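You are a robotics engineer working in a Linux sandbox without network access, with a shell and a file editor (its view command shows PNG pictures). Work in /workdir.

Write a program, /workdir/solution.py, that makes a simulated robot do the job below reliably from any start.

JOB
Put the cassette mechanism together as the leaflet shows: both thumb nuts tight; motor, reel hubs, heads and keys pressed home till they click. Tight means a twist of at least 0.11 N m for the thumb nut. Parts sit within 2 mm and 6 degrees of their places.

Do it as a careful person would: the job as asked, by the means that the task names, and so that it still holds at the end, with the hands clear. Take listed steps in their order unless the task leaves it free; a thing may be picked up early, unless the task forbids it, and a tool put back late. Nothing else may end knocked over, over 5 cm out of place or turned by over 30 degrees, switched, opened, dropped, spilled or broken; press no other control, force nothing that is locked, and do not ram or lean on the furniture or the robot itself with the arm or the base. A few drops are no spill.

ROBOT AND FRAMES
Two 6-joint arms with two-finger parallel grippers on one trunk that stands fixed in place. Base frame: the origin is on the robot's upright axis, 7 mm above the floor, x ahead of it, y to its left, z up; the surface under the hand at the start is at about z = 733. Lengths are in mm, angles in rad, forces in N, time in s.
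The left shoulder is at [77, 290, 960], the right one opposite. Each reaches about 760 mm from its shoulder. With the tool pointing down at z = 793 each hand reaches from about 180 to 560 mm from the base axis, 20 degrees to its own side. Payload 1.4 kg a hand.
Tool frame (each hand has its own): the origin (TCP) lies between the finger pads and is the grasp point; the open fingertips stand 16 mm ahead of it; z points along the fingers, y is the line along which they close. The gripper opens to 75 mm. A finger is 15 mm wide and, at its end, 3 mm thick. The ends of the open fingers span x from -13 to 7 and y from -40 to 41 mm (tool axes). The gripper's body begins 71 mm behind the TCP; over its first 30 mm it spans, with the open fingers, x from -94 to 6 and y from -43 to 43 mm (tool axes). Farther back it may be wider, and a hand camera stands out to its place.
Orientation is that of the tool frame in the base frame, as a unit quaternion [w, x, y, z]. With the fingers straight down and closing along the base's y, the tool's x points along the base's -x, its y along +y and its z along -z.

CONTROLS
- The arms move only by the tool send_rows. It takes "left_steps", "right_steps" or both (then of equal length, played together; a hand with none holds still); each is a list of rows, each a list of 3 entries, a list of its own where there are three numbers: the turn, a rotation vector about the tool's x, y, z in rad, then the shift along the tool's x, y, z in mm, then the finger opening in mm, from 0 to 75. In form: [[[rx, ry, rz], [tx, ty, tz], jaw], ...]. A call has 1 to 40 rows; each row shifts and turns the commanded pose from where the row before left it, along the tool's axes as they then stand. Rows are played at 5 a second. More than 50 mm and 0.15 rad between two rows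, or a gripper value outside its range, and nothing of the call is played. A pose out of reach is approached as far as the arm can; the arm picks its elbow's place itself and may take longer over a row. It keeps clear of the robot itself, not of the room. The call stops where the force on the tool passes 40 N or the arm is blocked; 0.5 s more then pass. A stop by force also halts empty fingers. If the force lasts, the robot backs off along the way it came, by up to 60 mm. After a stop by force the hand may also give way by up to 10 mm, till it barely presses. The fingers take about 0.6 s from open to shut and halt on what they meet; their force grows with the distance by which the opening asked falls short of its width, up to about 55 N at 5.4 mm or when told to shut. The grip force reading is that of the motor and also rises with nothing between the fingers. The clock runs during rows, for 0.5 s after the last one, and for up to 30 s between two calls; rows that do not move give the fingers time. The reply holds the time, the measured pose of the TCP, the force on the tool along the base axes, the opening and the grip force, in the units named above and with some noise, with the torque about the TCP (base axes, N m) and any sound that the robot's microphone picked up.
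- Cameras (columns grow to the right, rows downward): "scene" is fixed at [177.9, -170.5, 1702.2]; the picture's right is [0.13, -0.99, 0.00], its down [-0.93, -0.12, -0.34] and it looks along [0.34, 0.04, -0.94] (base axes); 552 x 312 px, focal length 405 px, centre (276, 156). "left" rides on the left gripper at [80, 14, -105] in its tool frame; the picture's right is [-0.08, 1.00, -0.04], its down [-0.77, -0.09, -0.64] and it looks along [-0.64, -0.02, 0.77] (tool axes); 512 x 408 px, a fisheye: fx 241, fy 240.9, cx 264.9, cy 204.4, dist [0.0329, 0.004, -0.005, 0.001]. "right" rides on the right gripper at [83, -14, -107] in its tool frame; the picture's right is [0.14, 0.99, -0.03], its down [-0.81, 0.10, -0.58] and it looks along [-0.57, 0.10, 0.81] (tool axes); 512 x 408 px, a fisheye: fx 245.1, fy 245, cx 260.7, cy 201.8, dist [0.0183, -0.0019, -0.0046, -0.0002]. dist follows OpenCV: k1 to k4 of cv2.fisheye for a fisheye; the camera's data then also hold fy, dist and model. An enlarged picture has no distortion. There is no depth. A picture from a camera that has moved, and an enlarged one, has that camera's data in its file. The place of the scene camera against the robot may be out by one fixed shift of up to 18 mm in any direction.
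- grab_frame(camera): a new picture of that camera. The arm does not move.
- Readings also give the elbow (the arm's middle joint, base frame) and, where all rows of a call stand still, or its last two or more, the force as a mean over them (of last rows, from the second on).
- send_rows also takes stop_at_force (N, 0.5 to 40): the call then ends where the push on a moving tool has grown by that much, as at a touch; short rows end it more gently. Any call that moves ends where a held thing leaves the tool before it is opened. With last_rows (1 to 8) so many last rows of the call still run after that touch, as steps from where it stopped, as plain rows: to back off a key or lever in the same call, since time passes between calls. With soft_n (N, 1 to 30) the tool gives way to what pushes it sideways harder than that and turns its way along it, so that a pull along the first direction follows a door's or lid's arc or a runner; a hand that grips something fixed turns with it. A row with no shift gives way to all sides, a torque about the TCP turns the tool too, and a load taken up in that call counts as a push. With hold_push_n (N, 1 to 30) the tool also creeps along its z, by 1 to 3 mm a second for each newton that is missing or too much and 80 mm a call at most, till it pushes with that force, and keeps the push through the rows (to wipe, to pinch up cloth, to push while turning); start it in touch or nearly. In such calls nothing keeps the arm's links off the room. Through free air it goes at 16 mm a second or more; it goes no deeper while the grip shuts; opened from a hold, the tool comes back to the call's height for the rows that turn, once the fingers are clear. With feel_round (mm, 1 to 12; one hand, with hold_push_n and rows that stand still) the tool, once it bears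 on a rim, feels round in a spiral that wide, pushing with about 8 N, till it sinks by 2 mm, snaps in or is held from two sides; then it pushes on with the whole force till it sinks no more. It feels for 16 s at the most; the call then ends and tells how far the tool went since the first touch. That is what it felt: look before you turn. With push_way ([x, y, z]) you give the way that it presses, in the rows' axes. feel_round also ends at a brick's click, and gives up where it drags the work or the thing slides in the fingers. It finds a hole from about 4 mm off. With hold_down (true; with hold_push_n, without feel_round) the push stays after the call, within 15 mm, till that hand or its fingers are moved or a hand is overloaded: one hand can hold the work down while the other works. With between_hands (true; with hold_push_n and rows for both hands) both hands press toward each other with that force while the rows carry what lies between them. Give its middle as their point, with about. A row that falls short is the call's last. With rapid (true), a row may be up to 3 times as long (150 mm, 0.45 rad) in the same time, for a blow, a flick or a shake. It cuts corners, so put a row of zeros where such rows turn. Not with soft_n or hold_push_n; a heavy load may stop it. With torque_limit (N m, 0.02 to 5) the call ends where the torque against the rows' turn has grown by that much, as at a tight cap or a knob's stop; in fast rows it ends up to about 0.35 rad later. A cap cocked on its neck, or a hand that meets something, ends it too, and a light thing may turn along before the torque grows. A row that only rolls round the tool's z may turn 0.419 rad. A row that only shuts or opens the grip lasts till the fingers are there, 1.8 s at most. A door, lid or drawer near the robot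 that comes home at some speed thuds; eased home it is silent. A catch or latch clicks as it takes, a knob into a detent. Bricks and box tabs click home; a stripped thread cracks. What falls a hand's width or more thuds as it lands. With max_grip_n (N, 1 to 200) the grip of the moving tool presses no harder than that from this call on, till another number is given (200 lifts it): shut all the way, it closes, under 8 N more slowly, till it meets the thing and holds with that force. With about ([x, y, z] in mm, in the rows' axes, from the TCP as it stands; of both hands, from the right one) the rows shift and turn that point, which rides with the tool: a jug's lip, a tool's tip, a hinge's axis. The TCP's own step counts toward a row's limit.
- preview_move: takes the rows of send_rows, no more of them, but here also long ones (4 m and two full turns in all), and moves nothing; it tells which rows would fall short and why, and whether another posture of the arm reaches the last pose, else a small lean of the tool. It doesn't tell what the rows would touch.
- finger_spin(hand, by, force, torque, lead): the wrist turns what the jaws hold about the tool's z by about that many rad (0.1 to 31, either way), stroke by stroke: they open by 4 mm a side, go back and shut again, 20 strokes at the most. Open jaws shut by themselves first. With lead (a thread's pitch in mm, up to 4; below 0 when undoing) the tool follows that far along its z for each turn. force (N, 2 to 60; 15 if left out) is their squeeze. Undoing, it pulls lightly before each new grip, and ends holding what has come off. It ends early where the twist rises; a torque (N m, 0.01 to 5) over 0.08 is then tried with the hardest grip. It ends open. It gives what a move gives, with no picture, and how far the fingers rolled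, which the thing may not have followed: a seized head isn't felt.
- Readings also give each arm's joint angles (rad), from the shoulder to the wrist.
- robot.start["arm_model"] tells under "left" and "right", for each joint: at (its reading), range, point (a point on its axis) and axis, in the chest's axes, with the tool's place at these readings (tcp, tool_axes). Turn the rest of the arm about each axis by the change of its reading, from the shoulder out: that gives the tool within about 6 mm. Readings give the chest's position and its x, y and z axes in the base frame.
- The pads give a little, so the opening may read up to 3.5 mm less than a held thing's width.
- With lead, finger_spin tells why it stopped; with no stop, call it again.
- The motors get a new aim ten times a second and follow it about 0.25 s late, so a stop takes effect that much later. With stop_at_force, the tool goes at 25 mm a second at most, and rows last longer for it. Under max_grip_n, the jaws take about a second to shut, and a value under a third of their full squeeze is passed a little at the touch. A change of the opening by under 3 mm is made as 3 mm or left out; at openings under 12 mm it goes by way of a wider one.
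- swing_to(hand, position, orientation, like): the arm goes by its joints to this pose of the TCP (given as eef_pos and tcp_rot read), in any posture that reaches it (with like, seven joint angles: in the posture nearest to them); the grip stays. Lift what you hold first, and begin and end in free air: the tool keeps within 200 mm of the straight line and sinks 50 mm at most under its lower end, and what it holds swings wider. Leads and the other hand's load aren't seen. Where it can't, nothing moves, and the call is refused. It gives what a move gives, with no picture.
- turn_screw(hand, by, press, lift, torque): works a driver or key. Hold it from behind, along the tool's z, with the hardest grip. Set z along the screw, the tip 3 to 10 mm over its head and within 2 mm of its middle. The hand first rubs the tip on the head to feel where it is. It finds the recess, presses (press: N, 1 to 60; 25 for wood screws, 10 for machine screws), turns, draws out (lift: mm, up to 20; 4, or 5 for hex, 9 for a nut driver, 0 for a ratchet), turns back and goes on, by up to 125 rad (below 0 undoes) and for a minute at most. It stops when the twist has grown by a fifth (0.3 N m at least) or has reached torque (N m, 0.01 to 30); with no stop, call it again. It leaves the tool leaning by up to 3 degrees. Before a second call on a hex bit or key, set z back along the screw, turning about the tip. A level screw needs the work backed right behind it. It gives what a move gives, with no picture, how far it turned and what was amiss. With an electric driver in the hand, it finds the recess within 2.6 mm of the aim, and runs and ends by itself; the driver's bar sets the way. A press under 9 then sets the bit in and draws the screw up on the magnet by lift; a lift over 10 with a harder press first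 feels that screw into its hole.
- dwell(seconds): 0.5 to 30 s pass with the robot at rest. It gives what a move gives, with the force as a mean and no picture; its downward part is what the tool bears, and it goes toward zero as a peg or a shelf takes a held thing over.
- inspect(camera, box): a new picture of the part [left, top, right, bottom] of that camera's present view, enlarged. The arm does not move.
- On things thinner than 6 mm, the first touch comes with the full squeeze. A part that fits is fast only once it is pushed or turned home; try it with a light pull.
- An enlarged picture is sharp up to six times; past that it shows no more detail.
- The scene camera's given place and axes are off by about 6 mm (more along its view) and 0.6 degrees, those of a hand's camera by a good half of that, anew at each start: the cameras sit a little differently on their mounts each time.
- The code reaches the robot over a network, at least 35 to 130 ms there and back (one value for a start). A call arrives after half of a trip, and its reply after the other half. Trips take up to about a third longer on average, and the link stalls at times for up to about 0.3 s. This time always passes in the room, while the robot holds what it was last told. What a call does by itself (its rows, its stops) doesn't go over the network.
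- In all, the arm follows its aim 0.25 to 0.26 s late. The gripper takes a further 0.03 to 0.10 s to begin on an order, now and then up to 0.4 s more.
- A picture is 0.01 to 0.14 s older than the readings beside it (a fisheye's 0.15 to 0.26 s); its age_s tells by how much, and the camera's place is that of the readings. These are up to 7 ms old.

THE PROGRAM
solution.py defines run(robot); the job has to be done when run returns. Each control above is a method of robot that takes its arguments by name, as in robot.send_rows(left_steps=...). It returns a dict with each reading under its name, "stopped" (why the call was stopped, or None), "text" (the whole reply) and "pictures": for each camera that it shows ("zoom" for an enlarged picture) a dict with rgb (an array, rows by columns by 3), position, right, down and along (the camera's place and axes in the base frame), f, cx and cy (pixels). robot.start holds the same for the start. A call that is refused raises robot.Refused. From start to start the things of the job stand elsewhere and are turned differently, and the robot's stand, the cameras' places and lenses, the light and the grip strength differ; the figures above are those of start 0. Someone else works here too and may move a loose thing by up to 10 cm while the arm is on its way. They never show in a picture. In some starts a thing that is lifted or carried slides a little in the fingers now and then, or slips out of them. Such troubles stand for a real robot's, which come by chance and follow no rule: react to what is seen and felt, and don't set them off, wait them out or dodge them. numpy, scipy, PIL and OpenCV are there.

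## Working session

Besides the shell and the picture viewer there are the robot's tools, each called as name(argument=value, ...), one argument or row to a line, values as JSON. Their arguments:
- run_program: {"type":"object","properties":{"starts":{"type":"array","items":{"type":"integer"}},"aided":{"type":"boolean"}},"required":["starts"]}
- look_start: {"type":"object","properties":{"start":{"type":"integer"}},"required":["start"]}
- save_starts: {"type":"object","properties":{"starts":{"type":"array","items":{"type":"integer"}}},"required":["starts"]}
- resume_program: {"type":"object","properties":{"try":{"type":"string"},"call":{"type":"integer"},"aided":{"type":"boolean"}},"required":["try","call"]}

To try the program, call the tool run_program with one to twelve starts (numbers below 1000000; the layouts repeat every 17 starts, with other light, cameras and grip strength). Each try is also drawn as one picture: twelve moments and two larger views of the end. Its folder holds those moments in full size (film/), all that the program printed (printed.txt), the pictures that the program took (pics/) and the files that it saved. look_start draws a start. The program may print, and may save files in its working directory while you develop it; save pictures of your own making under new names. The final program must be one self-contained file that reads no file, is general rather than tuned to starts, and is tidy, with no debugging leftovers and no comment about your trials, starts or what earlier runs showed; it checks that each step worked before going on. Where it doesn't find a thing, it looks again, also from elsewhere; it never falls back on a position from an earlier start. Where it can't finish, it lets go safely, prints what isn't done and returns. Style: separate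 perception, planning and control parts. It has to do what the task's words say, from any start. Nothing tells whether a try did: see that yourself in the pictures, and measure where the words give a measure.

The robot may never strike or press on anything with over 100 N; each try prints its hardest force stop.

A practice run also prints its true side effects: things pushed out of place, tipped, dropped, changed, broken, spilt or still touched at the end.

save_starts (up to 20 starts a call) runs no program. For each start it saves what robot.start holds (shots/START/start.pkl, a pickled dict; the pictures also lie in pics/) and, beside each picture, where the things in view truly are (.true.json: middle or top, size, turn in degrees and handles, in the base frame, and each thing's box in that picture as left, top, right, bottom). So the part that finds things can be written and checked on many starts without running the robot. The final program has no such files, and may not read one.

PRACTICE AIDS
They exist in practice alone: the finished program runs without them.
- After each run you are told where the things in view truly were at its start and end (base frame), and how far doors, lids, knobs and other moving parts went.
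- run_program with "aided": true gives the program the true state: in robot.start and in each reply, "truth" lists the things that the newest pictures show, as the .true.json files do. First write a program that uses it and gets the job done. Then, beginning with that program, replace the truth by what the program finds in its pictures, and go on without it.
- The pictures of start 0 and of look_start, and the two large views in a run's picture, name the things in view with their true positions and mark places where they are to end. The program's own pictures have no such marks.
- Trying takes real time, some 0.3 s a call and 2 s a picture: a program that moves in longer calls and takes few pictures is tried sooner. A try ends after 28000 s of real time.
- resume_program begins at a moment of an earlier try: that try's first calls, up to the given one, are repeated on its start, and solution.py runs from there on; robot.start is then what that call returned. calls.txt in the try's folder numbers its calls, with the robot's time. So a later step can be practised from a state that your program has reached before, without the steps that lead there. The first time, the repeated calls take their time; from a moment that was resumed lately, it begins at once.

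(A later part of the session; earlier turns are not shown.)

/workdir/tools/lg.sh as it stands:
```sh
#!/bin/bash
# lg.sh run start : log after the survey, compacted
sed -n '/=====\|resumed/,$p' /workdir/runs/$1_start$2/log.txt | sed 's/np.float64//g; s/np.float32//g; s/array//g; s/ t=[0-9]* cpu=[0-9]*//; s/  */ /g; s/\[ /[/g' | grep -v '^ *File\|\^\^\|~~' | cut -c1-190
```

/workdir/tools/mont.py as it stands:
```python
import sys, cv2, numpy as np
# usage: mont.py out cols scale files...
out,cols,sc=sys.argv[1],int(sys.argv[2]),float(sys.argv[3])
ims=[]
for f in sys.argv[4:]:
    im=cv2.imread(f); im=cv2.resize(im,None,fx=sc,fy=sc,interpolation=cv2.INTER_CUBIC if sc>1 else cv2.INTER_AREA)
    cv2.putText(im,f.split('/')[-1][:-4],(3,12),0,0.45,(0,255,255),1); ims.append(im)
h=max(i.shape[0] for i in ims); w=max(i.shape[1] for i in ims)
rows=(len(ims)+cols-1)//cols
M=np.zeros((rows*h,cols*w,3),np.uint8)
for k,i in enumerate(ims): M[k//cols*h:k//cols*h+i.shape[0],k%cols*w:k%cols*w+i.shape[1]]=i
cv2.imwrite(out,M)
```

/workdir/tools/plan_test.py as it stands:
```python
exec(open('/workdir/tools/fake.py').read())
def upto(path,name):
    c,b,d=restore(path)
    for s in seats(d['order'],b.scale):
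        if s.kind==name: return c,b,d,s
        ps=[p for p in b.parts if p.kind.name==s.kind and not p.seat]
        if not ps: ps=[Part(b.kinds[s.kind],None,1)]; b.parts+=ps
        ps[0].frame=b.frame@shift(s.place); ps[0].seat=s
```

```bash
cd /workdir && cat src/s15*.py && tools/lg.sh 030 43 | head -40 && grep -n "REPLY" runs/030_start43/log.txt | head -3 && ls runs/030_start43/ov | tail -12; sed -n '120,135p' runs/030_start43/calls.txt | cut -c1-250
```

```text
# =====================================================================================
# KINEMATICS. Joints: azimuth, three pitches, wrist swing, roll; the same for both arms.
# =====================================================================================

SIDES = {"left": 1, "right": -1}
ARM_BASE = {hand: np.array([60.0, 300.0 * side, 960.0]) for hand, side in SIDES.items()}
JOINT_AXES = (2, 1, 1, 1, 0, 2)
LINKS = np.array([[20, 0, 0], [0, 0, 264], [-60, 0, 245], [0, 0, 73.8], [0, 0, 0], [44, 0, 166.5]])
JOINT_LOW = np.array([-1.9, -1.2, 0.42, -1.5, -1.45, -2.02])
JOINT_HIGH = np.array([1.9, 2.0, 2.95, 1.5, 1.45, 2.02])
TOOL_DOWN = np.diag([-1.0, 1.0, -1.0])


def link_frames(hand, joints):
    """The frames at the far ends of the six links (the last is the tool's), for any array of postures."""
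    joints = np.asarray(joints, float)
    frame, frames = shift(ARM_BASE[hand]), []
    for k, axis in enumerate(JOINT_AXES):
        a, b = (axis + 1) % 3, (axis + 2) % 3
        step = np.tile(np.eye(4), joints.shape[:-1] + (1, 1))
        step[..., a, a] = step[..., b, b] = np.cos(joints[..., k])
        step[..., b, a] = np.sin(joints[..., k])
        step[..., a, b] = -step[..., b, a]
        step[..., :3, 3] = step[..., :3, :3] @ LINKS[k]
        frame = frame @ step
        frames.append(frame)
    return frames


def forward(hand, joints):
    return link_frames(hand, joints)[-1]


def backward(hand, tools):
    """Joints for any array of tool frames; out of reach, the elbow comes out below its range."""
    rotation = tools[..., :3, :3]
    wrist = tools[..., :3, 3] - rotation @ LINKS[5] - ARM_BASE[hand]
    azimuth = np.arctan2(wrist[..., 1], wrist[..., 0])
    cos, sin = np.cos(azimuth)[..., None], np.sin(azimuth)[..., None]
    outward = cos * rotation[..., 0, :] + sin * rotation[..., 1, :]
    sideways = cos * rotation[..., 1, :] - sin * rotation[..., 0, :]
    pitch = np.arctan2(outward[..., 2], rotation[..., 2, 2]) % (2 * np.pi)
    out = np.hypot(wrist[..., 0], wrist[..., 1]) - LINKS[0, 0] - LINKS[3, 2] * np.sin(pitch)
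    up = wrist[..., 2] - LINKS[3, 2] * np.cos(pitch)
    upper, lower = np.linalg.norm(LINKS[1:3], axis=1)
    stretch = (out ** 2 + up ** 2 - upper ** 2 - lower ** 2) / (2 * upper * lower)
    bend = np.arccos(np.clip(stretch, -1, 1))
    shoulder = np.arctan2(out, up) - np.arctan2(lower * np.sin(bend), upper + lower * np.cos(bend))
    elbow = bend - np.arctan2(LINKS[2, 0], LINKS[2, 2]) - np.maximum(stretch - 1, 0)
    return np.stack([azimuth, shoulder, elbow, pitch - shoulder - elbow,
                     -np.arcsin(np.clip(sideways[..., 2], -1, 1)),
                     np.arctan2(sideways[..., 0], sideways[..., 1])], -1)


def jacobian(hand, joints, point):
    """The turn and shift (base axes) of a point that rides on the tool, for each joint's turn."""
    frames = link_frames(hand, joints)
    pivots = np.array([ARM_BASE[hand]] + [frame[:3, 3] for frame in frames[:5]])
    axes = np.array([frame[:3, axis] for frame, axis in zip(frames, JOINT_AXES)])
    return np.c_[axes, np.cross(axes, point - pivots)].T


def joint_room(joints):
    """How far (rad) the tightest joint is from the end of its range; below 0 beyond it."""
    return np.minimum(joints - JOINT_LOW, JOINT_HIGH - joints).min(-1)


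#100 ===== 0 reel gear
#100 PLAN reel gear [321.03 339.13 741.21] ('left', (10.4), (20.4), 'cost', (2.5), 'tilt', 1, None)
#104 lying 0.82 [-0.3 0.1 -2.2] [0. -0. 0.]
#105 desc [0.6 0.7 -0.5] Fz 0.9
#106 lying 0.82 [-0.2 -0.2 0.4] [-0. 0. 0.]
#107 fingers 0 -> 8.9 [-0.2 -0. -0.4]
#107 nearness 0 grip 59.3
#113 seat 0.76 ch [-0.4 1.1 0.5] OFF [0.57 1.91 31.5 ] [-0. 0. 0.3]
#114 desc [0.4 -1.1 0.8] Fz -0.1
#115 desc [-0. -0. -0.] Fz -0.2
#116 sink [-0.3 -0. -6. ] F [-0.2 0.2 0.9]
#118 seat 0.77 ch [0.2 -0.1 -0.1] OFF [0.04 0.14 20.99] [0. 0. -0.2]
#121 fingers 15.4 -> 15.8 [-0.2 -0.1 0. ]
#123 lying 0.89 [-0.2 -0.6 -0.4] [-0. 0. -0.]
#124 seat 0.7 ch [0.5 -0.3 -0. ] OFF [0.15 0.12 0.64] [-0.3 -0. 0. ]
#124 CHECK proud 0.54 fast False truth [[174.0, 424.0, 740.0], [417.0, 132.0, 756.0]]
reel gear: fitted
#124 ===== 1 reel gear
#124 PLAN reel gear [171.84 426.21 732.64] ('left', (10.4), (20.4), 'cost', (3.1), 'tilt', -22, None)
 #125 REPLY None ["left hand out of reach, approached as far as the arm can: row 17 (row 17: the arm would meet the robot's body; short by 12.0 mm and 0.07 rad)"]
reel gear: the left arm was stopped: out of reach; trying again
#128 spot [172. 426. 739.] reel gear 0.73 up [-0. 0.01 1. ] (([-2.06, 0.99, -1.1 ]), 0)
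#128 PLAN reel gear [171.92 425.03 732.73] ('left', (10.4), (20.4), 'cost', (4.6), 'tilt', -30, None)
#131 lying 0.1 [-1.4 -0.6 -0.5] [-0. -1. -0.]
reel gear: the reel gear isn't where it was; trying again
 #132 REPLY None ["left hand out of reach, approached as far as the arm can: row 6 (row 6: the arm would meet the robot's body; short by 4.0 mm and 0.0 rad)"]
 #133 REPLY None ["left hand out of reach, approached as far as the arm can: row 1 (row 1: the arm would meet the robot's body; short by 6.0 mm and 0.0 rad)"]
 #134 REPLY None ["left hand out of reach, approached as far as the arm can: row 1 (row 1: the arm would meet the robot's body; short by 5.0 mm and 0.0 rad)"]
 #135 REPLY None ["left hand out of reach, approached as far as the arm can: row 1 (row 1: the arm would meet the robot's body; short by 5.0 mm and 0.0 rad)"]
 #136 REPLY None ["left hand out of reach, approached as far as the arm can: row 1 (row 1: the arm would meet the robot's body; short by 6.0 mm and 0.0 rad)"]
#138 spot [172. 425. 739.] reel gear 0.75 up [-0.01 0.01 1. ] (([-2.28, 1.17, -1.07]), 0)
#138 PLAN reel gear [171.69 425.21 732.75] ('left', (10.4), (20.4), 'cost', (4.5), 'tilt', -22, None)
 #139 REPLY stopped in row 14 (left hand): the arm was blocked (arm near the robot's body); the commanded pose is now the measured one ["stopped in row 14 (left hand): the arm was blocked (a
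reel gear: the left arm was stopped: stopped in row 14 (left hand): the arm was blocked (arm near the robot's body); the commanded pose is now the measured one; trying again
 #140 REPLY None ["left hand out of reach, approached as far as the arm can: row 2 (row 2: the arm would meet the robot's body; short by 5.0 mm and 0.0 rad)"]
 #141 REPLY None ["left hand out of reach, approached as far as the arm can: row 1 (row 1: the arm would meet the robot's body; short by 6.0 mm and 0.0 rad)"]
 #142 REPLY None ["left hand out of reach, approached as far as the arm can: row 1 (row 1: the arm would meet the robot's body; short by 5.0 mm and 0.0 rad)"]
 #143 REPLY None ["left hand out of reach, approached as far as the arm can: row 1 (row 1: the arm would meet the robot's body; short by 6.0 mm and 0.0 rad)"]
 #144 REPLY None ["left hand out of reach, approached as far as the arm can: row 1 (row 1: the arm would meet the robot's body; short by 6.0 mm and 0.0 rad)"]
 #145 REPLY None ["left hand out of reach, approached as far as the arm can: row 1 (row 1: the arm would meet the robot's body; short by 39.0 mm and 0.0 rad)"]
62:   #125 REPLY None ["left hand out of reach, approached as far as the arm can: row 17 (row 17: the arm would meet the robot's body; short by 12.0 mm and 0.07 rad)"]
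68:   #132 REPLY None ["left hand out of reach, approached as far as the arm can: row 6 (row 6: the arm would meet the robot's body; short by 4.0 mm and 0.0 rad)"]
69:   #133 REPLY None ["left hand out of reach, approached as far as the arm can: row 1 (row 1: the arm would meet the robot's body; short by 6.0 mm and 0.0 rad)"]
0118_seat.jpg
0123_lying.jpg
0124_seat.jpg
0128_spot.jpg
0131_lying.jpg
0138_spot.jpg
0147_tile.jpg
0148_spot.jpg
0150_spot.jpg
0154_spot.jpg
0158_spot.jpg
0161_lying.jpg
120 220.8 s send_rows
121 222.0 s send_rows
122 224.0 s send_rows
123 224.1 s inspect
124 224.4 s inspect
125 228.7 s send_rows
126 230.8 s send_rows
127 234.2 s send_rows
128 234.3 s inspect
129 238.0 s send_rows
130 240.8 s send_rows
131 240.9 s inspect
132 242.9 s send_rows
133 243.7 s send_rows
134 244.5 s send_rows
135 245.3 s send_rows
```

View /workdir/runs/030_start43/film.png

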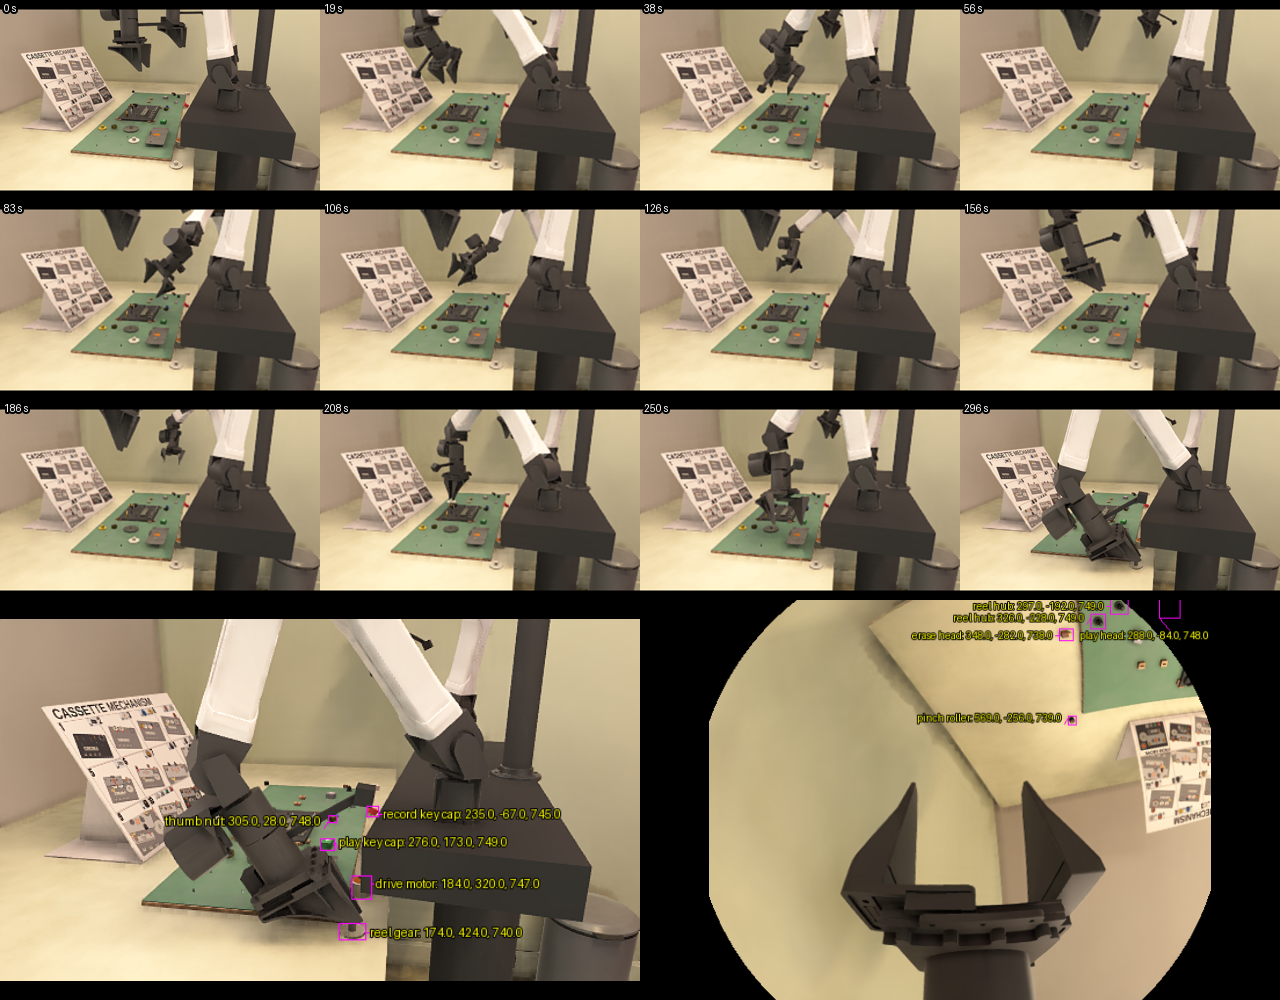

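```bash
cd /workdir && python3 tools/mont.py /tmp/m.png 4 0.6 runs/030_start43/ov/0128_spot.jpg runs/030_start43/ov/0131_lying.jpg runs/030_start43/ov/0147_tile.jpg runs/030_start43/ov/0161_lying.jpg
```

```text
(no output)
```

View /tmp/m.png

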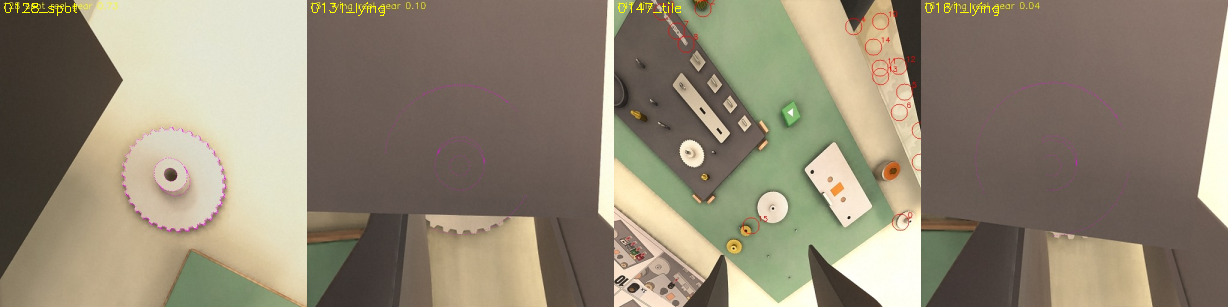

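```bash
cd /workdir && tools/lg.sh 030 37 | sed -n '/===== 9/,$p' | cut -c1-170 | head -70; grep -n "hub" runs/030_start37/log.txt | head -8 | cut -c1-200
```

```text
#608 ===== 9 reel hub
#608 PLAN reel hub [233.81 -499.31 730.79] ('right', (9.6), (19.6), 'cost', (1.8), 'tilt', 1, None)
#611 lying 0.71 [-0.4 -2.1 0.6] [1. 0. -0.]
#612 desc [0.6 0. 0. ] Fz 0.1
#613 lying 0.71 [0.2 0. -0.2] [-0. -0. 0.]
#614 fingers 0 -> 8.1 [0.1 -0.2 -0.2]
#614 nearness 0 grip 58.0
#620 seat 0.78 ch [-0.2 0. -1.1] OFF [-1.92 0.02 17.77] [-0.1 0.6 0.6]
#621 desc [0.2 0.1 0.2] Fz 0.5
#622 sink [0.3 -0.3 -7.8] F [-1.4 -1. 0.8]
#624 seat 0.76 ch [-0.5 0.6 0.2] OFF [-0.33 0.46 3.02] [0.5 0.1 0.2]
 #625 REPLY None ['heard: snap']
#628 fingers 14.6 -> 15.1 [0.6 -0.2 1. ]
#630 lying 0.7 [-1.1 0.1 -0.6] [0. 0. 0.]
#631 seat 0.73 ch [0.9 -0.3 0.3] OFF [-0.25 0.58 0.25] [0. -0.1 -0.1]
#631 CHECK proud 0.89 fast True truth [[397.0, -127.0, 769.0]]
reel hub: fitted
#631 ===== 10 reel hub
#633 spot [113. -462. 738.]
#635 spot [113. -462. 738.]
#637 spot [113. -462. 738.] reel hub 0.59 up [0. 0. 1.] (([-0.76, -1.42, -0.32]), 0)
#637 PLAN reel hub [113.25 -461.41 730.72] ('right', (9.6), (19.6), 'cost', (2.7), 'tilt', -30, None)
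 #638 REPLY None ["right hand out of reach, approached as far as the arm can: row 12 (row 12: the arm would meet the robot's body; short by 11.0 mm and 0.087 rad)"]
reel hub: the right arm was stopped: out of reach; trying again
#641 spot [113. -461. 738.]
#643 spot [113. -461. 738.]
#645 spot [113. -461. 738.] reel hub 0.59 up [0. 0. 1.] (([-1.16, -1.65, -0.31]), 0)
#645 PLAN reel hub [112.84 -461.64 730.73] ('right', (9.6), (19.6), 'cost', (4.4), 'tilt', -23, None)
 #646 REPLY None ["right hand out of reach, approached as far as the arm can: row 11 (row 11: the arm would meet the robot's body; short by 17.0 mm and 0.105 rad)"]
reel hub: the right arm was stopped: out of reach; trying again
#649 spot [113. -462. 738.]
#651 spot [113. -462. 738.]
#653 spot [113. -462. 738.] reel hub 0.6 up [-0. 0. 1.] (([-1.04, -1.24, -0.31]), 0)
#653 PLAN reel hub [112.94 -461.23 730.73] ('right', (9.6), (19.6), 'cost', (4.7), 'tilt', -30, None)
 #654 REPLY None ["right hand out of reach, approached as far as the arm can: row 12 (row 12: the arm would meet the robot's body; short by 7.0 mm and 0.052 rad)"]
reel hub: the right arm was stopped: out of reach; trying again
 #656 REPLY stopped in row 2 (right hand): the arm was blocked (arm near the robot's body); the commanded pose is now the measured one ["right hand out of reach, approach
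#661 spot [113. -461. 738.]
#663 spot [113. -461. 738.]
#665 spot [113. -461. 738.] reel hub 0.6 up [-0. 0. 1.] (([-1.28, -1.33, -0.29]), 0)
#665 PLAN reel hub [112.7 -461.31 730.75] ('right', (9.6), (19.6), 'cost', (5.7), 'tilt', -23, None)
#665 FETCH ('right', (9.5), (0.4), ([-77., -0., 37.]))
 #666 REPLY None ["right hand out of reach, approached as far as the arm can: row 11 (row 11: the arm would meet the robot's body; short by 14.0 mm and 0.087 rad)"]
reel hub: the right arm was stopped: out of reach; trying again
#669 spot [113. -461. 738.]
#671 spot [113. -461. 738.]
#673 spot [113. -461. 738.] reel hub 0.57 up [0.01 -0. 1. ] (([-0.69, -1.62, -0.27]), 0)
#675 spot [113. -462. 738.] reel hub 0.58 up [0. 0. 1.] (([-0.75, -1.96, -0.31]), 0)
#677 spot [113. -462. 738.]
#679 spot [113. -462. 738.]
#679 PLAN reel hub [113.25 -461.95 730.73] ('right', (9.6), (19.6), 'cost', (6.7), 'tilt', -30, None)
#679 FETCH ('right', (9.5), (0.4), ([-76., -0., 36.]))
 #680 REPLY None ["right hand out of reach, approached as far as the arm can: row 14 (row 14: the arm would meet the robot's body; short by 33.0 mm and 0.0 rad)"]
reel hub: the right arm was stopped: out of reach; trying again
#683 spot [113. -462. 738.]
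#685 spot [113. -462. 738.]
#687 spot [113. -462. 738.] reel hub 0.58 up [-0. 0. 1.] (([-1.57, -1.25, -0.31]), 0)
#687 PLAN reel hub [112.43 -461.24 730.73] ('right', (9.6), (19.6), 'cost', (6.7), 'tilt', -30, None)
#687 FETCH ('right', (9.5), (0.4), ([-76., -0., 33.]))
 #688 REPLY None ["right hand out of reach, approached as far as the arm can: row 10 (row 10: the arm would meet the robot's body; short by 4.0 mm and 0.017 rad)"]
reel hub: the right arm was stopped: out of reach; trying again
#688 Traceback (most recent call last):
 self._carry(self._locate())
 if handling.hover() < 5:
 self._come_down(shift(0, 0, self._headroom()) @ tool)
 self.station.travel(arm.hand, arm.joints_for(shift(0, 0, 18) @ tool), held)
 self._go(hand, goal, held)
 arm.go(route + [goal])
 self.follow([*postures, postures[-1]])
 raise Setback(f"the {self.hand} arm was stopped: {reply['stopped'] or 'out of reach'}")
9:#62 t=109 cpu=15   spot [ 236. -494.  742.] reel hub 0.75 up [0.01 0.   1.  ] (array([-0.22, -0.36, -0.25]), 0)
37:#95 t=183 cpu=52   spot [ 123. -462.  742.] reel hub 0.45 up [-0.01 -0.    1.  ] (array([-0.86, -1.67, -0.28]), 0)
38:#96 t=183 cpu=53   spot [ 110. -462.  742.] reel hub 0.44 up [-0.   -0.01  1.  ] (array([-0.85, -1.67, -0.26]), 0)
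419:#608 t=1218 cpu=160 ===== 9 reel hub
420:#608 t=1218 cpu=160 PLAN reel hub [ 233.81 -499.31  730.79] ('right', np.float64(9.6), np.float64(19.6), 'cost', np.float64(1.8), 'tilt', 1, None)
435:reel hub: fitted
436:#631 t=1251 cpu=161 ===== 10 reel hub
439:#637 t=1264 cpu=164   spot [ 113. -462.  738.] reel hub 0.59 up [0. 0. 1.] (array([-0.76, -1.42, -0.32]), 0)
```

```bash
cd /workdir && tools/lg.sh 030 34 | sed -n '/===== 10/,$p' | cut -c1-150 | head -150
```

```text
#582 ===== 10 reel hub
#582 PLAN reel hub [653.2 -114.54 738.72] None
#582 FETCH ('right', (17.4), (0.7), ([23., -3., -33.]))
#585 lying 0.67 [0.6 -0.1 0.3] [-0. 0. 0.]
#586 desc [-1.1 0.1 0.8] Fz 0.8
#587 lying 0.6 [-0.7 1.4 0. ] [-0. 0. -0.]
#588 desc [0.2 -0. 2.8] Fz 0.7
#589 desc [-0.3 -0.5 -1.5] Fz 3.0
#590 lying 0.59 [0.8 -1.6 1. ] [-0. 0. 0.]
#591 fingers 0 -> 16.2 [0.8 0.9 1.3]
#591 nearness 0 grip 55.2
#593 held 0.71 [-1.8 -0.8 -2.6] [-8. 3. 1.]
#596 sink [0.7 0.4 -4.9] F [-0.6 -0.1 6.1]
#598 fingers 22.5 -> 22.1 [1.1 -0.4 0.1]
#601 spot [392. -86. 745.] reel hub 0.79 up [-0.95 -0.16 -0.28] (([0.46, -1.1 , -1.75]), 106)
#601 PLAN reel hub [391.98 -78.55 747.22] None
#601 FETCH ('right', (17.6), (0.4), ([48., 0., 9.]))
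#604 lying 0.83 [1.6 1. -0.5] [0. 0. 0.]
#605 desc [0.7 -0.1 0.5] Fz 0.6
#606 lying 0.76 [-0.2 -0.4 0.1] [-0. 0. 0.]
#607 fingers 0 -> 16.6 [-0.1 -0.2 -0.5]
#607 nearness 0 grip 55.0
#609 held 0.85 [0.6 0.3 -0.6] [1. -0. -2.]
#612 sink [-0.9 -0.4 -3.5] F [-2.1 0.4 3.3]
#614 fingers 23.1 -> 22.7 [-0.6 -0.1 -0.4]
#617 spot [415. -169. 745.] reel hub 0.68 up [-0.61 0.74 -0.28] (([0.09, -0.54, -1.74]), 106)
#617 PLAN reel hub [421.81 -168.63 747.22] None
#617 FETCH ('left', (17.6), (0.4), ([-56., -0., -25.]))
#621 lying 0.74 [1. -0.2 0.7] [-0. -0. 0.]
#622 desc [1.3 0. -0.2] Fz 3.0
#623 lying 0.7 [0.2 -0.2 -0.3] [0. 0. -0.]
#624 desc [1.1 0.9 -1.1] Fz 1.1
#625 lying 0.68 [0.4 0.9 0.7] [-0. -0. -0.]
#626 fingers 0 -> 16.6 [-0.1 -0.7 1.1]
#626 nearness 0 grip 54.8
#628 held 0.69 [-1.3 -0.1 -0.3] [0. 0. 0.]
#631 sink [0.4 1.2 -6.1] F [-1.9 0.1 5.1]
#633 fingers 23.1 -> 22.7 [-0.3 -0.5 0.2]
#636 spot [408. 168. 745.] reel hub 0.76 up [-0.95 -0.12 -0.29] (([0.4 , -1.81, -1.74]), 106)
#636 PLAN reel hub [414.83 164.3 747.27] None
#636 FETCH ('left', (17.5), (0.4), ([38., -0., 20.]))
#639 lying 0.74 [1.2 2.1 0.9] [-1. 1. -0.]
#640 desc [1.3 -0.7 8. ] Fz 4.4
#641 desc [0.2 -0.5 7.8] Fz 5.9
#642 desc [0.6 -0.8 7.6] Fz 7.6
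#643 desc [1.2 -1. 7.3] Fz 8.8
#644 desc [-0.5 0.5 5.8] Fz 9.0
#645 desc [-3.8 0.7 5.4] Fz 9.3
#646 desc [-3.7 0.6 5.3] Fz 10.2
#647 desc [-4. 0.6 5.3] Fz 11.5
reel hub: the fingers didn't get round the reel hub; trying again
#650 spot [406. 167. 745.] reel hub 0.76 up [-0.59 0.75 -0.29] (([-0.07, -1.49, -1.69]), 106)
#650 PLAN reel hub [414.26 164.28 747.31] None
#650 FETCH ('left', (17.6), (0.4), ([-75., -1., -3.]))
#653 lying 0.73 [2.1 -0.1 -1.4] [-1. -1. -1.]
#654 desc [0.9 0. -1.2] Fz 4.3
#655 lying 0.73 [-0.8 -0.2 1.1] [1. 1. 1.]
#656 fingers 0 -> 16.6 [-2.6 0.7 0.1]
#656 nearness 0 grip 55.3
#658 held 0.78 [0.6 1. -1.6] [2. -1. -7.]
#661 sink [-0.1 0. -0.5] F [-4.2 1.8 7.4]
#663 fingers 23.1 -> 23.6 [2.3 -1.6 0.4]
#666 spot [410. 170. 745.] reel hub 0.68 up [-0.94 0.17 -0.29] (([-0.03, -0.21, -1.85]), 106)
#666 PLAN reel hub [410.15 176.25 747.16] None
#666 FETCH ('left', (15.9), (0.4), ([-73., 0., 1.]))
#669 lying 0.67 [0.7 -0.7 -0.8] [-0. 0. -0.]
#670 desc [0.2 -0.5 0.1] Fz -0.5
#671 lying 0.59 [-0. -0.1 0.3] [0. 0. 0.]
#672 fingers 0 -> 13.9 [-0.2 0.1 -0.6]
#672 nearness 0 grip 55.1
#677 sink [0. -0.1 -5.8] F [-1.4 0.6 5.2]
#679 fingers 20.4 -> 20.5 [-1.4 2.2 -0. ]
#682 spot [407. 168. 745.] reel hub 0.77 up [-0.96 -0.07 -0.28] (([0.71, -0.53, -1.8 ]), 106)
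#682 PLAN reel hub [403.61 163.09 747.15] None
#682 FETCH ('left', (15.9), (0.4), ([-139., -0., 32.]))
#685 lying 0.79 [0.7 -0.9 -0.9] [0. -0. -0.]
#686 desc [0.9 -1. 2.6] Fz 3.6
#687 desc [0.1 0.1 2.3] Fz 2.6
#688 desc [-0.4 1.5 1.9] Fz 4.9
#689 desc [1.6 0.9 2.2] Fz 4.9
#690 desc [0.6 0.6 2. ] Fz 4.9
#691 lying 0.75 [-0.1 0. 0.5] [-0. -0. 0.]
#692 desc [-0.3 0.9 2.7] Fz 6.9
#693 desc [0.6 2.2 2.1] Fz 8.5
#694 desc [1.7 -0.9 3. ] Fz 8.6
reel hub: the fingers didn't get round the reel hub; trying again
#697 spot [408. 168. 746.] reel hub 0.53 up [-0.78 0.55 -0.28] (([0.16, -1.15, -1.68]), 106)
#699 spot [408. 168. 746.] reel hub 0.75 up [-0.55 0.78 -0.28] (([-0.26, 0.07, -1.77]), 106)
#699 PLAN reel hub [403.63 163.7 747.2 ] None
#699 FETCH ('left', (15.9), (0.4), ([-138., -0., 36.]))
#702 lying 0.78 [-0.1 -0.2 -0.6] [0. -0. -0.]
#703 desc [-0.2 -0.7 2.6] Fz 4.9
#704 desc [0.9 -0.2 2.7] Fz 4.8
#705 desc [-0.4 1.5 2.5] Fz 6.7
#706 desc [0.5 0.9 2.6] Fz 5.4
#707 desc [0.3 0.5 2.7] Fz 6.8
#708 desc [1.1 -1.6 2.8] Fz 6.2
#709 desc [-0.1 0.6 2.2] Fz 8.8
#710 lying 0.74 [0.9 -0.8 1.1] [0. -0. -0.]
#711 desc [-0.5 0.2 2.2] Fz 8.8
#712 lying 0.77 [0.2 0. 0.2] [0. 0. -0.]
reel hub: the fingers didn't get round the reel hub; trying again
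#717 spot [407. 170. 745.] reel hub 0.54 up [-0.78 0.55 -0.28] (([0.42, -1.05, -1.71]), 106)
#719 spot [407. 170. 745.] reel hub 0.73 up [-0.96 -0.03 -0.29] (([-1.81, 0.91, -1.83]), 106)
#719 PLAN reel hub [402.11 164.52 747.16] None
#719 FETCH ('left', (15.9), (0.4), ([42., -0., 31.]))
#722 lying 0.66 [2. -0.6 -0.4] [-0. 0. 0.]
#723 desc [0.7 -0.4 7.7] Fz 5.1
#724 desc [-0.5 -0.6 7.5] Fz 6.1
#725 desc [0.1 0.1 7.1] Fz 7.3
#726 desc [-2.4 -1.7 6.5] Fz 10.1
#727 desc [-4.5 1.2 5.2] Fz 7.2
#728 desc [-4.5 1.5 4.8] Fz 10.5
#729 desc [-4.3 0.8 5. ] Fz 10.9
#730 desc [-4.4 1.7 4.1] Fz 10.5
reel hub: the fingers didn't get round the reel hub; trying again
#733 spot [406. 168. 747.] reel hub 0.42 up [-0.72 0.63 -0.28] (([-0.49, -0.96, -1.46]), 106)
#735 spot [406. 168. 747.] reel hub 0.74 up [-0.95 -0.11 -0.28] (([-1.87, 0.66, -1.79]), 106)
#735 PLAN reel hub [402.03 164.28 747.18] None
#735 FETCH ('left', (17.5), (0.4), ([-85., -0., 22.]))
#738 lying 0.23 [0.2 0.6 -2. ] [-0. -1. 1.]
reel hub: the reel hub isn't where it was; trying again
#741 spot [407. 169. 745.] reel hub 0.52 up [-0.95 -0.16 -0.28] (([0.44, -0.94, -1.73]), 106)
#743 spot [407. 169. 745.] reel hub 0.7 up [-0.57 0.77 -0.28] (([-0.35, 0.01, -1.73]), 106)
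#743 PLAN reel hub [404.09 165.56 747.22] None
#743 FETCH ('left', (17.6), (0.4), ([-42., 0., 5.]))
#746 lying 0.76 [1.6 -0. -0.9] [0. 0. -0.]
#747 desc [1.7 -0.5 0.4] Fz 1.5
#748 desc [-0.4 -0.2 0.4] Fz 1.8
#749 lying 0.72 [-0.5 -0.7 0.5] [0. 0. 0.]
#750 fingers 0 -> 16.6 [-0.1 0. -0.5]
#750 nearness 0 grip 55.1
#752 held 0.77 [0.1 -0.2 -0.3] [-1. 0. -2.]
#755 sink [-0.6 -0.3 -2.8] F [-0.7 0.3 2.7]
#757 fingers 23.1 -> 22.7 [-1.3 1.4 0.1]
#760 spot [407. 169. 745.] reel hub 0.63 up [-0.6 0.75 -0.28] (([0.49, 0.04, -1.8 ]), 106)
#760 PLAN reel hub [410.04 162.5 747.16] None
#760 FETCH ('left', (17.6), (0.4), ([-132., -1., -5.]))
#763 lying 0.76 [-0.2 -0.4 -0.4] [0. 0. -0.]
#764 desc [0.4 0.2 -0.2] Fz 2.0
#765 lying 0.69 [0.6 -0. -0.5] [-1. -1. -1.]
#766 fingers 0 -> 16.6 [0.8 -1.5 -0.2]
#766 nearness 0 grip 54.2
#768 held 0.8 [-1.7 -0.5 0.5] [0. 1. 4.]
#771 sink [-0.3 -0.7 -6.8] F [-1.4 0.6 4. ]
#773 fingers 23.1 -> 23.6 [-0.1 0.1 0.1]
#776 spot [409. 166. 745.] reel hub 0.67 up [-0.69 0.67 -0.29] (([0.19, -2.46, -1.83]), 106)
#776 PLAN reel hub [416.3 167.3 747.17] None
#776 FETCH ('left', (15.8), (0.4), ([25., 1., 18.]))
#779 lying 0.82 [2.2 2.7 -0.2] [0. 0. -0.]
```

```bash
cd /workdir && sed -n 1,215p src/s30*.py
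```

```text
# =====================================================================================
# THE THINGS OF THE JOB, at full size. Chassis axes: x right, y to the back, z up, from the
# plate's top between the reel spindles. A part's origin is the middle of the face it sits on.
# =====================================================================================

SPINDLES = [(-21.25, 0), (21.25, 0)]
POSTS = [(-56, 8), (50, 16)]
CAM_PIN, IDLER_PIN, FLYWHEEL_PIN, ROLLER_PIN = (-42.05, -26.5), (48.3, -9.9), (80.05, -30.45), (30, -52)
MOTOR_RING = (91.75, 19.8)
HEAD_SLOTS = [(-30, -52), (0, -52)]
KEY_STEMS = [(-46 + 28 * k, -86) for k in range(4)]
CHASSIS_MIDDLE, CHASSIS_SIZE = np.array([19.9, -28.8, 0]), np.array([192, 140.5])
BOARD_MIDDLE, BOARD_SIZE = np.array([19.5, -57.5]), np.array([715, 301])
BOARD_TOP, TABLE_TOP, TABLE_FRONT = -8, -17, -258
LEAFLET_SIZE, LEAFLET_LEAN = np.array([420, 303]), 60 * DEG
NUT_PITCH = 0.8
DRAWN_KEYS = [(121 + 13.45 * k, 18.5) for k in range(4)]


def pin(at, bottom, top, radius=2.0, colour="steel"):
    return [drum(radius, bottom, top - 1.6, colour, at, sides=16),
            drum(radius, top - 1.6, top, colour, at, radius - 1, sides=16)]


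def blade(at, bottom, top, colour):
    return [loft(oblong(7.9, 2.8, at), bottom, top - 1.5, colour),
            loft(oblong(7.9, 2.8, at), top - 1.5, top, colour, oblong(7.4, 1.4, at))]


def chassis_solids():
    solids = [loft(oblong(*CHASSIS_SIZE, CHASSIS_MIDDLE[:2]), -5.4, -0.5, "black"),
              loft(oblong(84.2, 19.3, (0, -52.5), 2.4), 0, 8.1, "steel", style="smooth"),
              drum(17.6, 0, 7, "black", MOTOR_RING, sides=48), mark(circle(15.4, 48, MOTOR_RING), 7, "black")]
    solids += [mark(oblong(8.4, 3.2, at), 8.1, "black") for at in HEAD_SLOTS]
    for at in KEY_STEMS:
        solids += [loft(oblong(14, 14, at), 0, 3, "steel")] + blade(at, 3, 11.45, "steel")
    for at in SPINDLES:
        solids += pin(at, 0, 27.3)
    for at in (CAM_PIN, IDLER_PIN, FLYWHEEL_PIN):
        solids += pin(at, 0, 13.6)
    for at in POSTS:
        solids += [loft(circle(4.55, 6, at, np.pi / 6), 0, 14.75, "brass")] + pin(at, 14.75, 25.9, 2.35, "brass")
    return solids + pin(ROLLER_PIN, 8.1, 20.3)


def board_solids():
    solids = [loft(oblong(*BOARD_SIZE, BOARD_MIDDLE), TABLE_TOP, BOARD_TOP, "green"),
              loft(oblong(32, 90, (-210, -148)), BOARD_TOP, 2, "wood")]
    for signs in itertools.product((1, -1), repeat=2):
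        for size, at in (((16.3, 8.5), (85.85, 74.55)), ((8.5, 16.3), (100.26, 60.05))):
            solids.append(loft(oblong(*size, CHASSIS_MIDDLE[:2] + np.multiply(at, signs)), BOARD_TOP, -1.9, "wood"))
    for at in ((184.6, -30), (244.2, -30)):
        solids += [loft(oblong(16.3, 16.3, at, 2.4), BOARD_TOP, -1, "wood", style="smooth")]
    for at in ((-299, 27), (-227, 28), (-150, 28), (-289, -48), (-224, -48)):
        solids += pin(at, BOARD_TOP, -2.5, 1.8)
    return solids


def leaflet_solids():
    """The sheet and its drawings of the chassis. Axes: x right from the middle of its foot, y up the sheet."""
    drawing = np.array([[-183, 250.3], [-199.1, 207.4], [-121, 189.3], [-106.9, 235.7]])
    drawings = [drawing + (101.75 * k, 0) for k in range(4)] + [drawing + (203.2, -170.3)]
    sheet = oblong(*LEAFLET_SIZE, (0, LEAFLET_SIZE[1] / 2))
    return [mark(shape, 0, "black") for shape in [sheet, *drawings]] + top_view_solids()[:1]


def top_view_solids():
    """The leaflet's last drawing, which shows the keys from above."""
    return [mark(oblong(92.7, 66.8, (152.65, 46.1)), 0, "black")] + [mark(oblong(10.7, 9.7, at), 0, "white") for at in DRAWN_KEYS]


def toothed(count, root, tip, bottom, top, colour):
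    tooth = loft(np.array([[tip, -0.5], [tip, 0.5], [root - 0.3, 1], [root - 0.3, -1]]), bottom, top, colour)
    return [drum(root, bottom, top, colour, sides=2 * count)] + [
        moved(tooth, turn(2 * np.pi * k / count * EZ)) for k in range(count)]


def boss(bottom, colour):
    return [drum(5.5, bottom, 13.1, colour), mark(circle(2.2, 24), 13.1, "hole"), underside(circle(3.1, 24), 0, "hole")]


def gear_solids(count, colour, plain):
    radius = count / 2
    disc = [drum(radius + 0.55, 0, 3.5, colour)] if plain else toothed(count, radius + 0.1, radius + 1, 0, 3.5, colour)
    return disc + boss(3.5, colour)


def flywheel_solids():
    return [drum(27, 0, 6, "steel", sides=64)] + boss(6, "steel")


def deck_solids():
    holes = [circle(4.44, 24, at) for at in SPINDLES] + [circle(2.9, 24, at) for at in POSTS]
    return [loft(oblong(130, 58, (-3, -5), 4), 0, 2, "steel", style="smooth"),
            loft(oblong(25.6, 4.8, (0, 21.5)), 2, 10, "steel"),
            mark(oblong(14, 20, (0, -1)), 2, "orange")] + [mark(hole, 2, "hole") for hole in holes]


def nut_solids(plain):
    knurl = [drum(9.6, 3.2, 12, "brass")] if plain else toothed(20, 9.1, 10, 3.2, 12, "brass")
    return knurl + [drum(5, 0, 3.2, "brass"), mark(circle(2.74, 24), 12, "hole"), underside(circle(3.4, 24), 0, "hole")]


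def motor_solids():
    return [drum(15, 0, 22.2, "can", sides=48), drum(15, 22.2, 23.4, "can", upper=14, sides=48),
            mark(circle(13, 48), 23.4, "orange"), drum(4.5, 23.4, 25.8, "brass", upper=3.25),
            drum(3.25, 25.8, 28.4, "brass", upper=4.55)]


def hub_solids(plain):
    spline = loft(oblong(10.95, 1.87), 2, 11, "black", style="smooth")
    splines = [] if plain else [moved(spline, turn(k * np.pi / 3 * EZ)) for k in range(3)]
    return [drum(8.5, 0, 2, "black"), drum(5.1 if plain else 4.63, 2, 11, "black"), drum(4.63, 11, 12.8, "black"),
            drum(4.63, 12.8, 15, "black", upper=3), underside(circle(2.2, 24), 0, "hole")] + splines


def roller_solids():
    rings = [(circle(3.72, 24), "brass"), (circle(2.88, 24), "hole")]
    return [drum(7, 0, 11, "black")] + [f(ring, z, colour) for ring, colour in rings for f, z in ((mark, 11), (underside, 0))]


def head_solids(width, gap, colour):
    face = np.array([[-2, -6], [2, -6], [2, 3], [1, 5.3], [0, 6.05], [-1, 5.3], [-2, 3]]) * (width / 4, 1)
    return [loft(face, 0, 12, colour), mark(oblong(gap, 4.05, (0, 3.35)), 12, "black"),
            loft(oblong(8, 3.05), -5.08, 0, "brass"), loft(oblong(6.2, 1.2), -6, -5.08, "brass", oblong(8, 3.05))]


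def arrow(back, tip, width):
    return [[tip, 0], [back, width / 2], [back, -width / 2]]


def key_solids(colour, signs, ink="white"):
    return [loft(oblong(22, 20, corner=1.5), 0, 9, colour, style="smooth"), loft(oblong(22, 20), 9, 12.8, colour),
            loft(oblong(22, 20), 12.8, 14, colour, oblong(19.6, 17.6))] + [mark(sign, 14, ink) for sign in signs]


# The fingers close along an axis of the part, on opposite faces of a box (a flat one for a drum).
# With flanged, the part widens under the box, so that they have to stay above its foot.
Grip = namedtuple("Grip", "axis middle size flanged", defaults=[False])


class Kind:
    """A sort of part. repeats: how often its looks repeat in one turn (0: always). stands: the
    directions, in its own axes, that may point down when it is set down; rests: others that may when it
    has fallen; lean: by how many degrees it may be let go askew and still fall onto the face meant."""

    def __init__(self, name, scale, solids, grips, repeats=0, plain=None, stands=(-EZ,), rests=(), lean=23):
        self.name, self.repeats, self.lean = name, repeats, lean
        self.round, self.colour = repeats not in (1, 2), solids[0].colour
        self.model = Model(solids, 0.6).scaled(scale)
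        self.plain = Model(plain, 0.6).scaled(scale) if plain else self.model
        self.large = self.model.radius > 40
        self.grips = [g._replace(middle=np.multiply(g.middle, scale), size=np.multiply(g.size, scale)) for g in grips]
        self.stands, self.rests = unit(stands), unit([*stands, *rests])
        count = 24 if self.round else repeats
        self.twins = np.array([turn(2 * np.pi * k / count * EZ) for k in range(count)])

    def resting(self, down, yaw, ground):
        """Its frame when it lies that way up, with its middle over a point of the ground."""
        frame = pose(rot(yaw * EZ) @ rot(swing(down, -EZ)), ground) @ shift(-self.model.middle)
        return shift(0, 0, ground[2] - self.foot(frame)) @ frame

    def foot(self, frame):
        return apply(frame, self.plain.corners)[:, 2].min()


def catalogue(scale):
    def ends(width, height):
        return Grip(2, (0, 0, height / 2), (width, width, height))

    def gear(name, count, colour):
        grips = [Grip(1, (0, 0, 9), (0, 11, 8), True), Grip(1, (0, 0, 1.7), (0, count + 1.4, 3.4))]
        return Kind(name, scale, gear_solids(count, colour, False), grips, count, gear_solids(count, colour, True),
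                    rests=[EZ, (9.5, 0, count / 2 - 4.8)], lean=50)

    def head(name, width, *looks):
        grips = [Grip(0, (0, -1.5, 6), (width, 9, 12)), Grip(1, (0, 0, 6), (0, 12, 12)), Grip(2, (0, 0, 3), (6, 1, 18))]
        return Kind(name, scale, head_solids(width, *looks), grips, 1, stands=[EX, -EX, -EY], rests=[EZ, EY])

    def key(name, repeats, *looks):
        grips = [Grip(0, (0, 0, 6.4), (22, 17, 12.8)), Grip(1, (0, 0, 6.4), (19, 20, 12.8))]
        return Kind(name, scale, key_solids(*looks), grips, repeats, stands=[-EZ, EX, -EX, EY, -EY], rests=[EZ])

    kinds = [
        gear("reel gear", 34, "white"), gear("idler gear", 18, "blue"), gear("cam gear", 28, "yellow"),
        Kind("motor", scale, motor_solids(), [Grip(1, (0, 0, 15), (0, 30, 14))], rests=[EX], lean=30),
        Kind("flywheel", scale, flywheel_solids(),
             [Grip(1, (0, 0, 9.5), (0, 11, 7), True), Grip(1, (0, 0, 3), (0, 54, 6))], rests=[EZ, (7, 0, 21.5)], lean=50),
        Kind("deck plate", scale, deck_solids(), [Grip(k, (0, 21.5, 6), (25.6, 4.8, 8), True) for k in (0, 1)], 1, lean=0),
        Kind("thumb nut", scale, nut_solids(False), [Grip(1, (0, 0, 7.6), (0, 19.3, 8.8)), ends(7, 12)], 20, nut_solids(True),
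             stands=[-EZ, EX], rests=[EZ]),
        Kind("reel hub", scale, hub_solids(False),
             [Grip(1, (0, 0, 7.9), (0, 10.3, 9.4), True), Grip(1, (0, 0, 1), (0, 17, 2)), ends(4.5, 15)], 6,
             hub_solids(True), stands=[-EZ, (10.7, 0, 3.1)], lean=30),
        head("erase head", 10.15, 9.4, "maroon"), head("play head", 15, 3.1, "steel"),
        Kind("pinch roller", scale, roller_solids(), [Grip(1, (0, 0, 5.5), (0, 14, 11)), ends(10, 11)],
             stands=[-EZ, EX], lean=30),
        key("record key", 2, "red", [circle(4.03, 24)]), key("play key", 1, "green", [arrow(-3.68, 4.59, 9.28)]),
        key("wind key", 1, "steel", [arrow(-6.05, 0, 8.15), arrow(0, 6.05, 8.15)]),
        key("stop key", 2, "white", [oblong(7, 7)], "black")]
    return {kind.name: kind for kind in kinds}


# Where a part goes. depth: how far it has to go from where it first meets the seat; slack: how far off
# it may be there and still be guided in; hold: "loose", "click" or "thread".
Seat = namedtuple("Seat", "kind place depth slack hold")


def seats(key_order, scale):
    """The places of all parts, in the leaflet's order."""
    rows = [("reel gear", at, 0, 27.3, 1.9, "loose") for at in SPINDLES]
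    rows += [("idler gear", IDLER_PIN, 0, 13.6, 1.9, "loose"), ("cam gear", CAM_PIN, 0, 13.6, 1.9, "loose"),
             ("motor", MOTOR_RING, 0, 7, 1.2, "click"), ("flywheel", FLYWHEEL_PIN, 0, 13.6, 1.9, "loose"),
             ("deck plate", (0, 0), 14.75, 25.9, 1.5, "loose")]
    rows += [("thumb nut", at, 16.75, 25.9, 1.9, "thread") for at in POSTS]
```

```bash
cd /workdir && R=runs/030_start34/ov; python3 tools/mont.py /tmp/m.png 4 0.6 $R/0636* $R/0639* $R/0650* $R/0685* $R/0691* $R/0710* $R/0722* $R/0738*; cat tools/fake.py tools/why.py
```

```text
exec(open('/workdir/tools/load.py').read())
def restore(path):
    d=pickle.load(open(path,'rb')); c=Calibration(d['mounts']); c.errors=d['errors']; c.chassis=d['chassis']; c.scale=d['scale']
    b=Bench(d['frame'],d['scale'],Fit(*d['leaflet']))
    for n,f,s,*l in d['parts']: b.parts.append(Part(b.kinds[n],f,*(l or [1]))); b.parts[-1].seat=s and Seat(*s)
    return c,b,d
def mkview(d):
    v=View(dict(rgb=cv2.imdecode(d['png'],1),f=d['f'],cx=d['cx'],cy=d['cy']),d['frame']); v.tool=d['tool']; v.width=d['width']
    v.screens=[(finger_model(d['width']),d['tool'],.8),(palm_model(d['width']),d['tool'],0)]; return v
def tname(n): return {'motor':'drive motor'}.get(n,n+' cap'*('key' in n))
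def istrue(truth,name,frame,mid):
    for t in truth.get(tname(name),[]):
        if np.linalg.norm(mid-t['centre'])<13 and abs(np.arccos(np.clip(frame[2,2],-1,1))/DEG-t['tilt'])<15: return mid-t['centre']
def ground(b):
    for p in b.parts:
        if not p.seat:
            h=min(p.kind.foot(p.frame)-b.floors(p.middle,p.kind.model.radius),key=abs)
            p.frame=shift(0,0,-h)@p.frame
_restore=restore
def restore(path):
    c,b,d=_restore(path); ground(b); return c,b,d
exec(open('/workdir/tools/plan_test.py').read())
def latest(k): return sorted(glob.glob(f'/workdir/runs/0*_start{k}/state.pkl'))[-1]
def why(k,name,pt,early=False):
    c,b,d,s=upto(latest(k),name)
    if early: c,b,d=restore(latest(k))
    b.parts=[p for p in b.parts if p.sure]
    p=min(b.parts,key=lambda p:np.linalg.norm(p.middle-pt)); R=Room(b,c,p); G=Grasps(p.kind); u=np.isfinite(G.costs)
    T=((p.frame@p.kind.twins)[:,None]@G.frames[u]).reshape(-1,4,4); W=np.tile(G.widths[u],len(p.kind.twins)); C=np.tile(G.costs[u],len(p.kind.twins))
    m=T[:,2,2]<-.4; T,W,C=T[m],W[m],C[m]
    fin=R.clearance(R.tight,T,R.FINGERS,W+TIGHT_GAP)
    for h in SIDES:
        j0=joint_room(c.motor_joints(h,T)); j1=joint_room(c.motor_joints(h,shift(0,0,45)@T)); body=R.clearance(R.wide,T,R.bodies[h])
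        if (j0>0).sum()==0: continue
        M=np.c_[j0/.01,j1/.01,body,fin]; i=np.argsort(-M.min(1))[0]
        print(k,name,'early'*early,h,'reach',(j0>.03).sum(),'+fing',((j0>.03)&(fin>.8)).sum(),'+body',((j0>.03)&(body>4)).sum(),'all',((j0>.03)&(j1>.03)&(fin>.8)&(body>4)).sum(),'best',M[i].round(1),'tilt',round(np.arccos(-T[i,2,2])/DEG),'cost',C[i].round(1))
if __name__=='__main__':
  for a in [(17,'reel hub',(659,-117,739)),(20,'pinch roller',(178,-142,737)),(30,'pinch roller',(201,-356,738)),(33,'reel hub',(678,-5,747)),(33,'pinch roller',(694,44,735)),(33,'play key',(747,-78,746)),(31,'erase head',(270,3,750)),(32,'reel hub',(606,-253,751))]:
    why(*a); why(*a,True)
```

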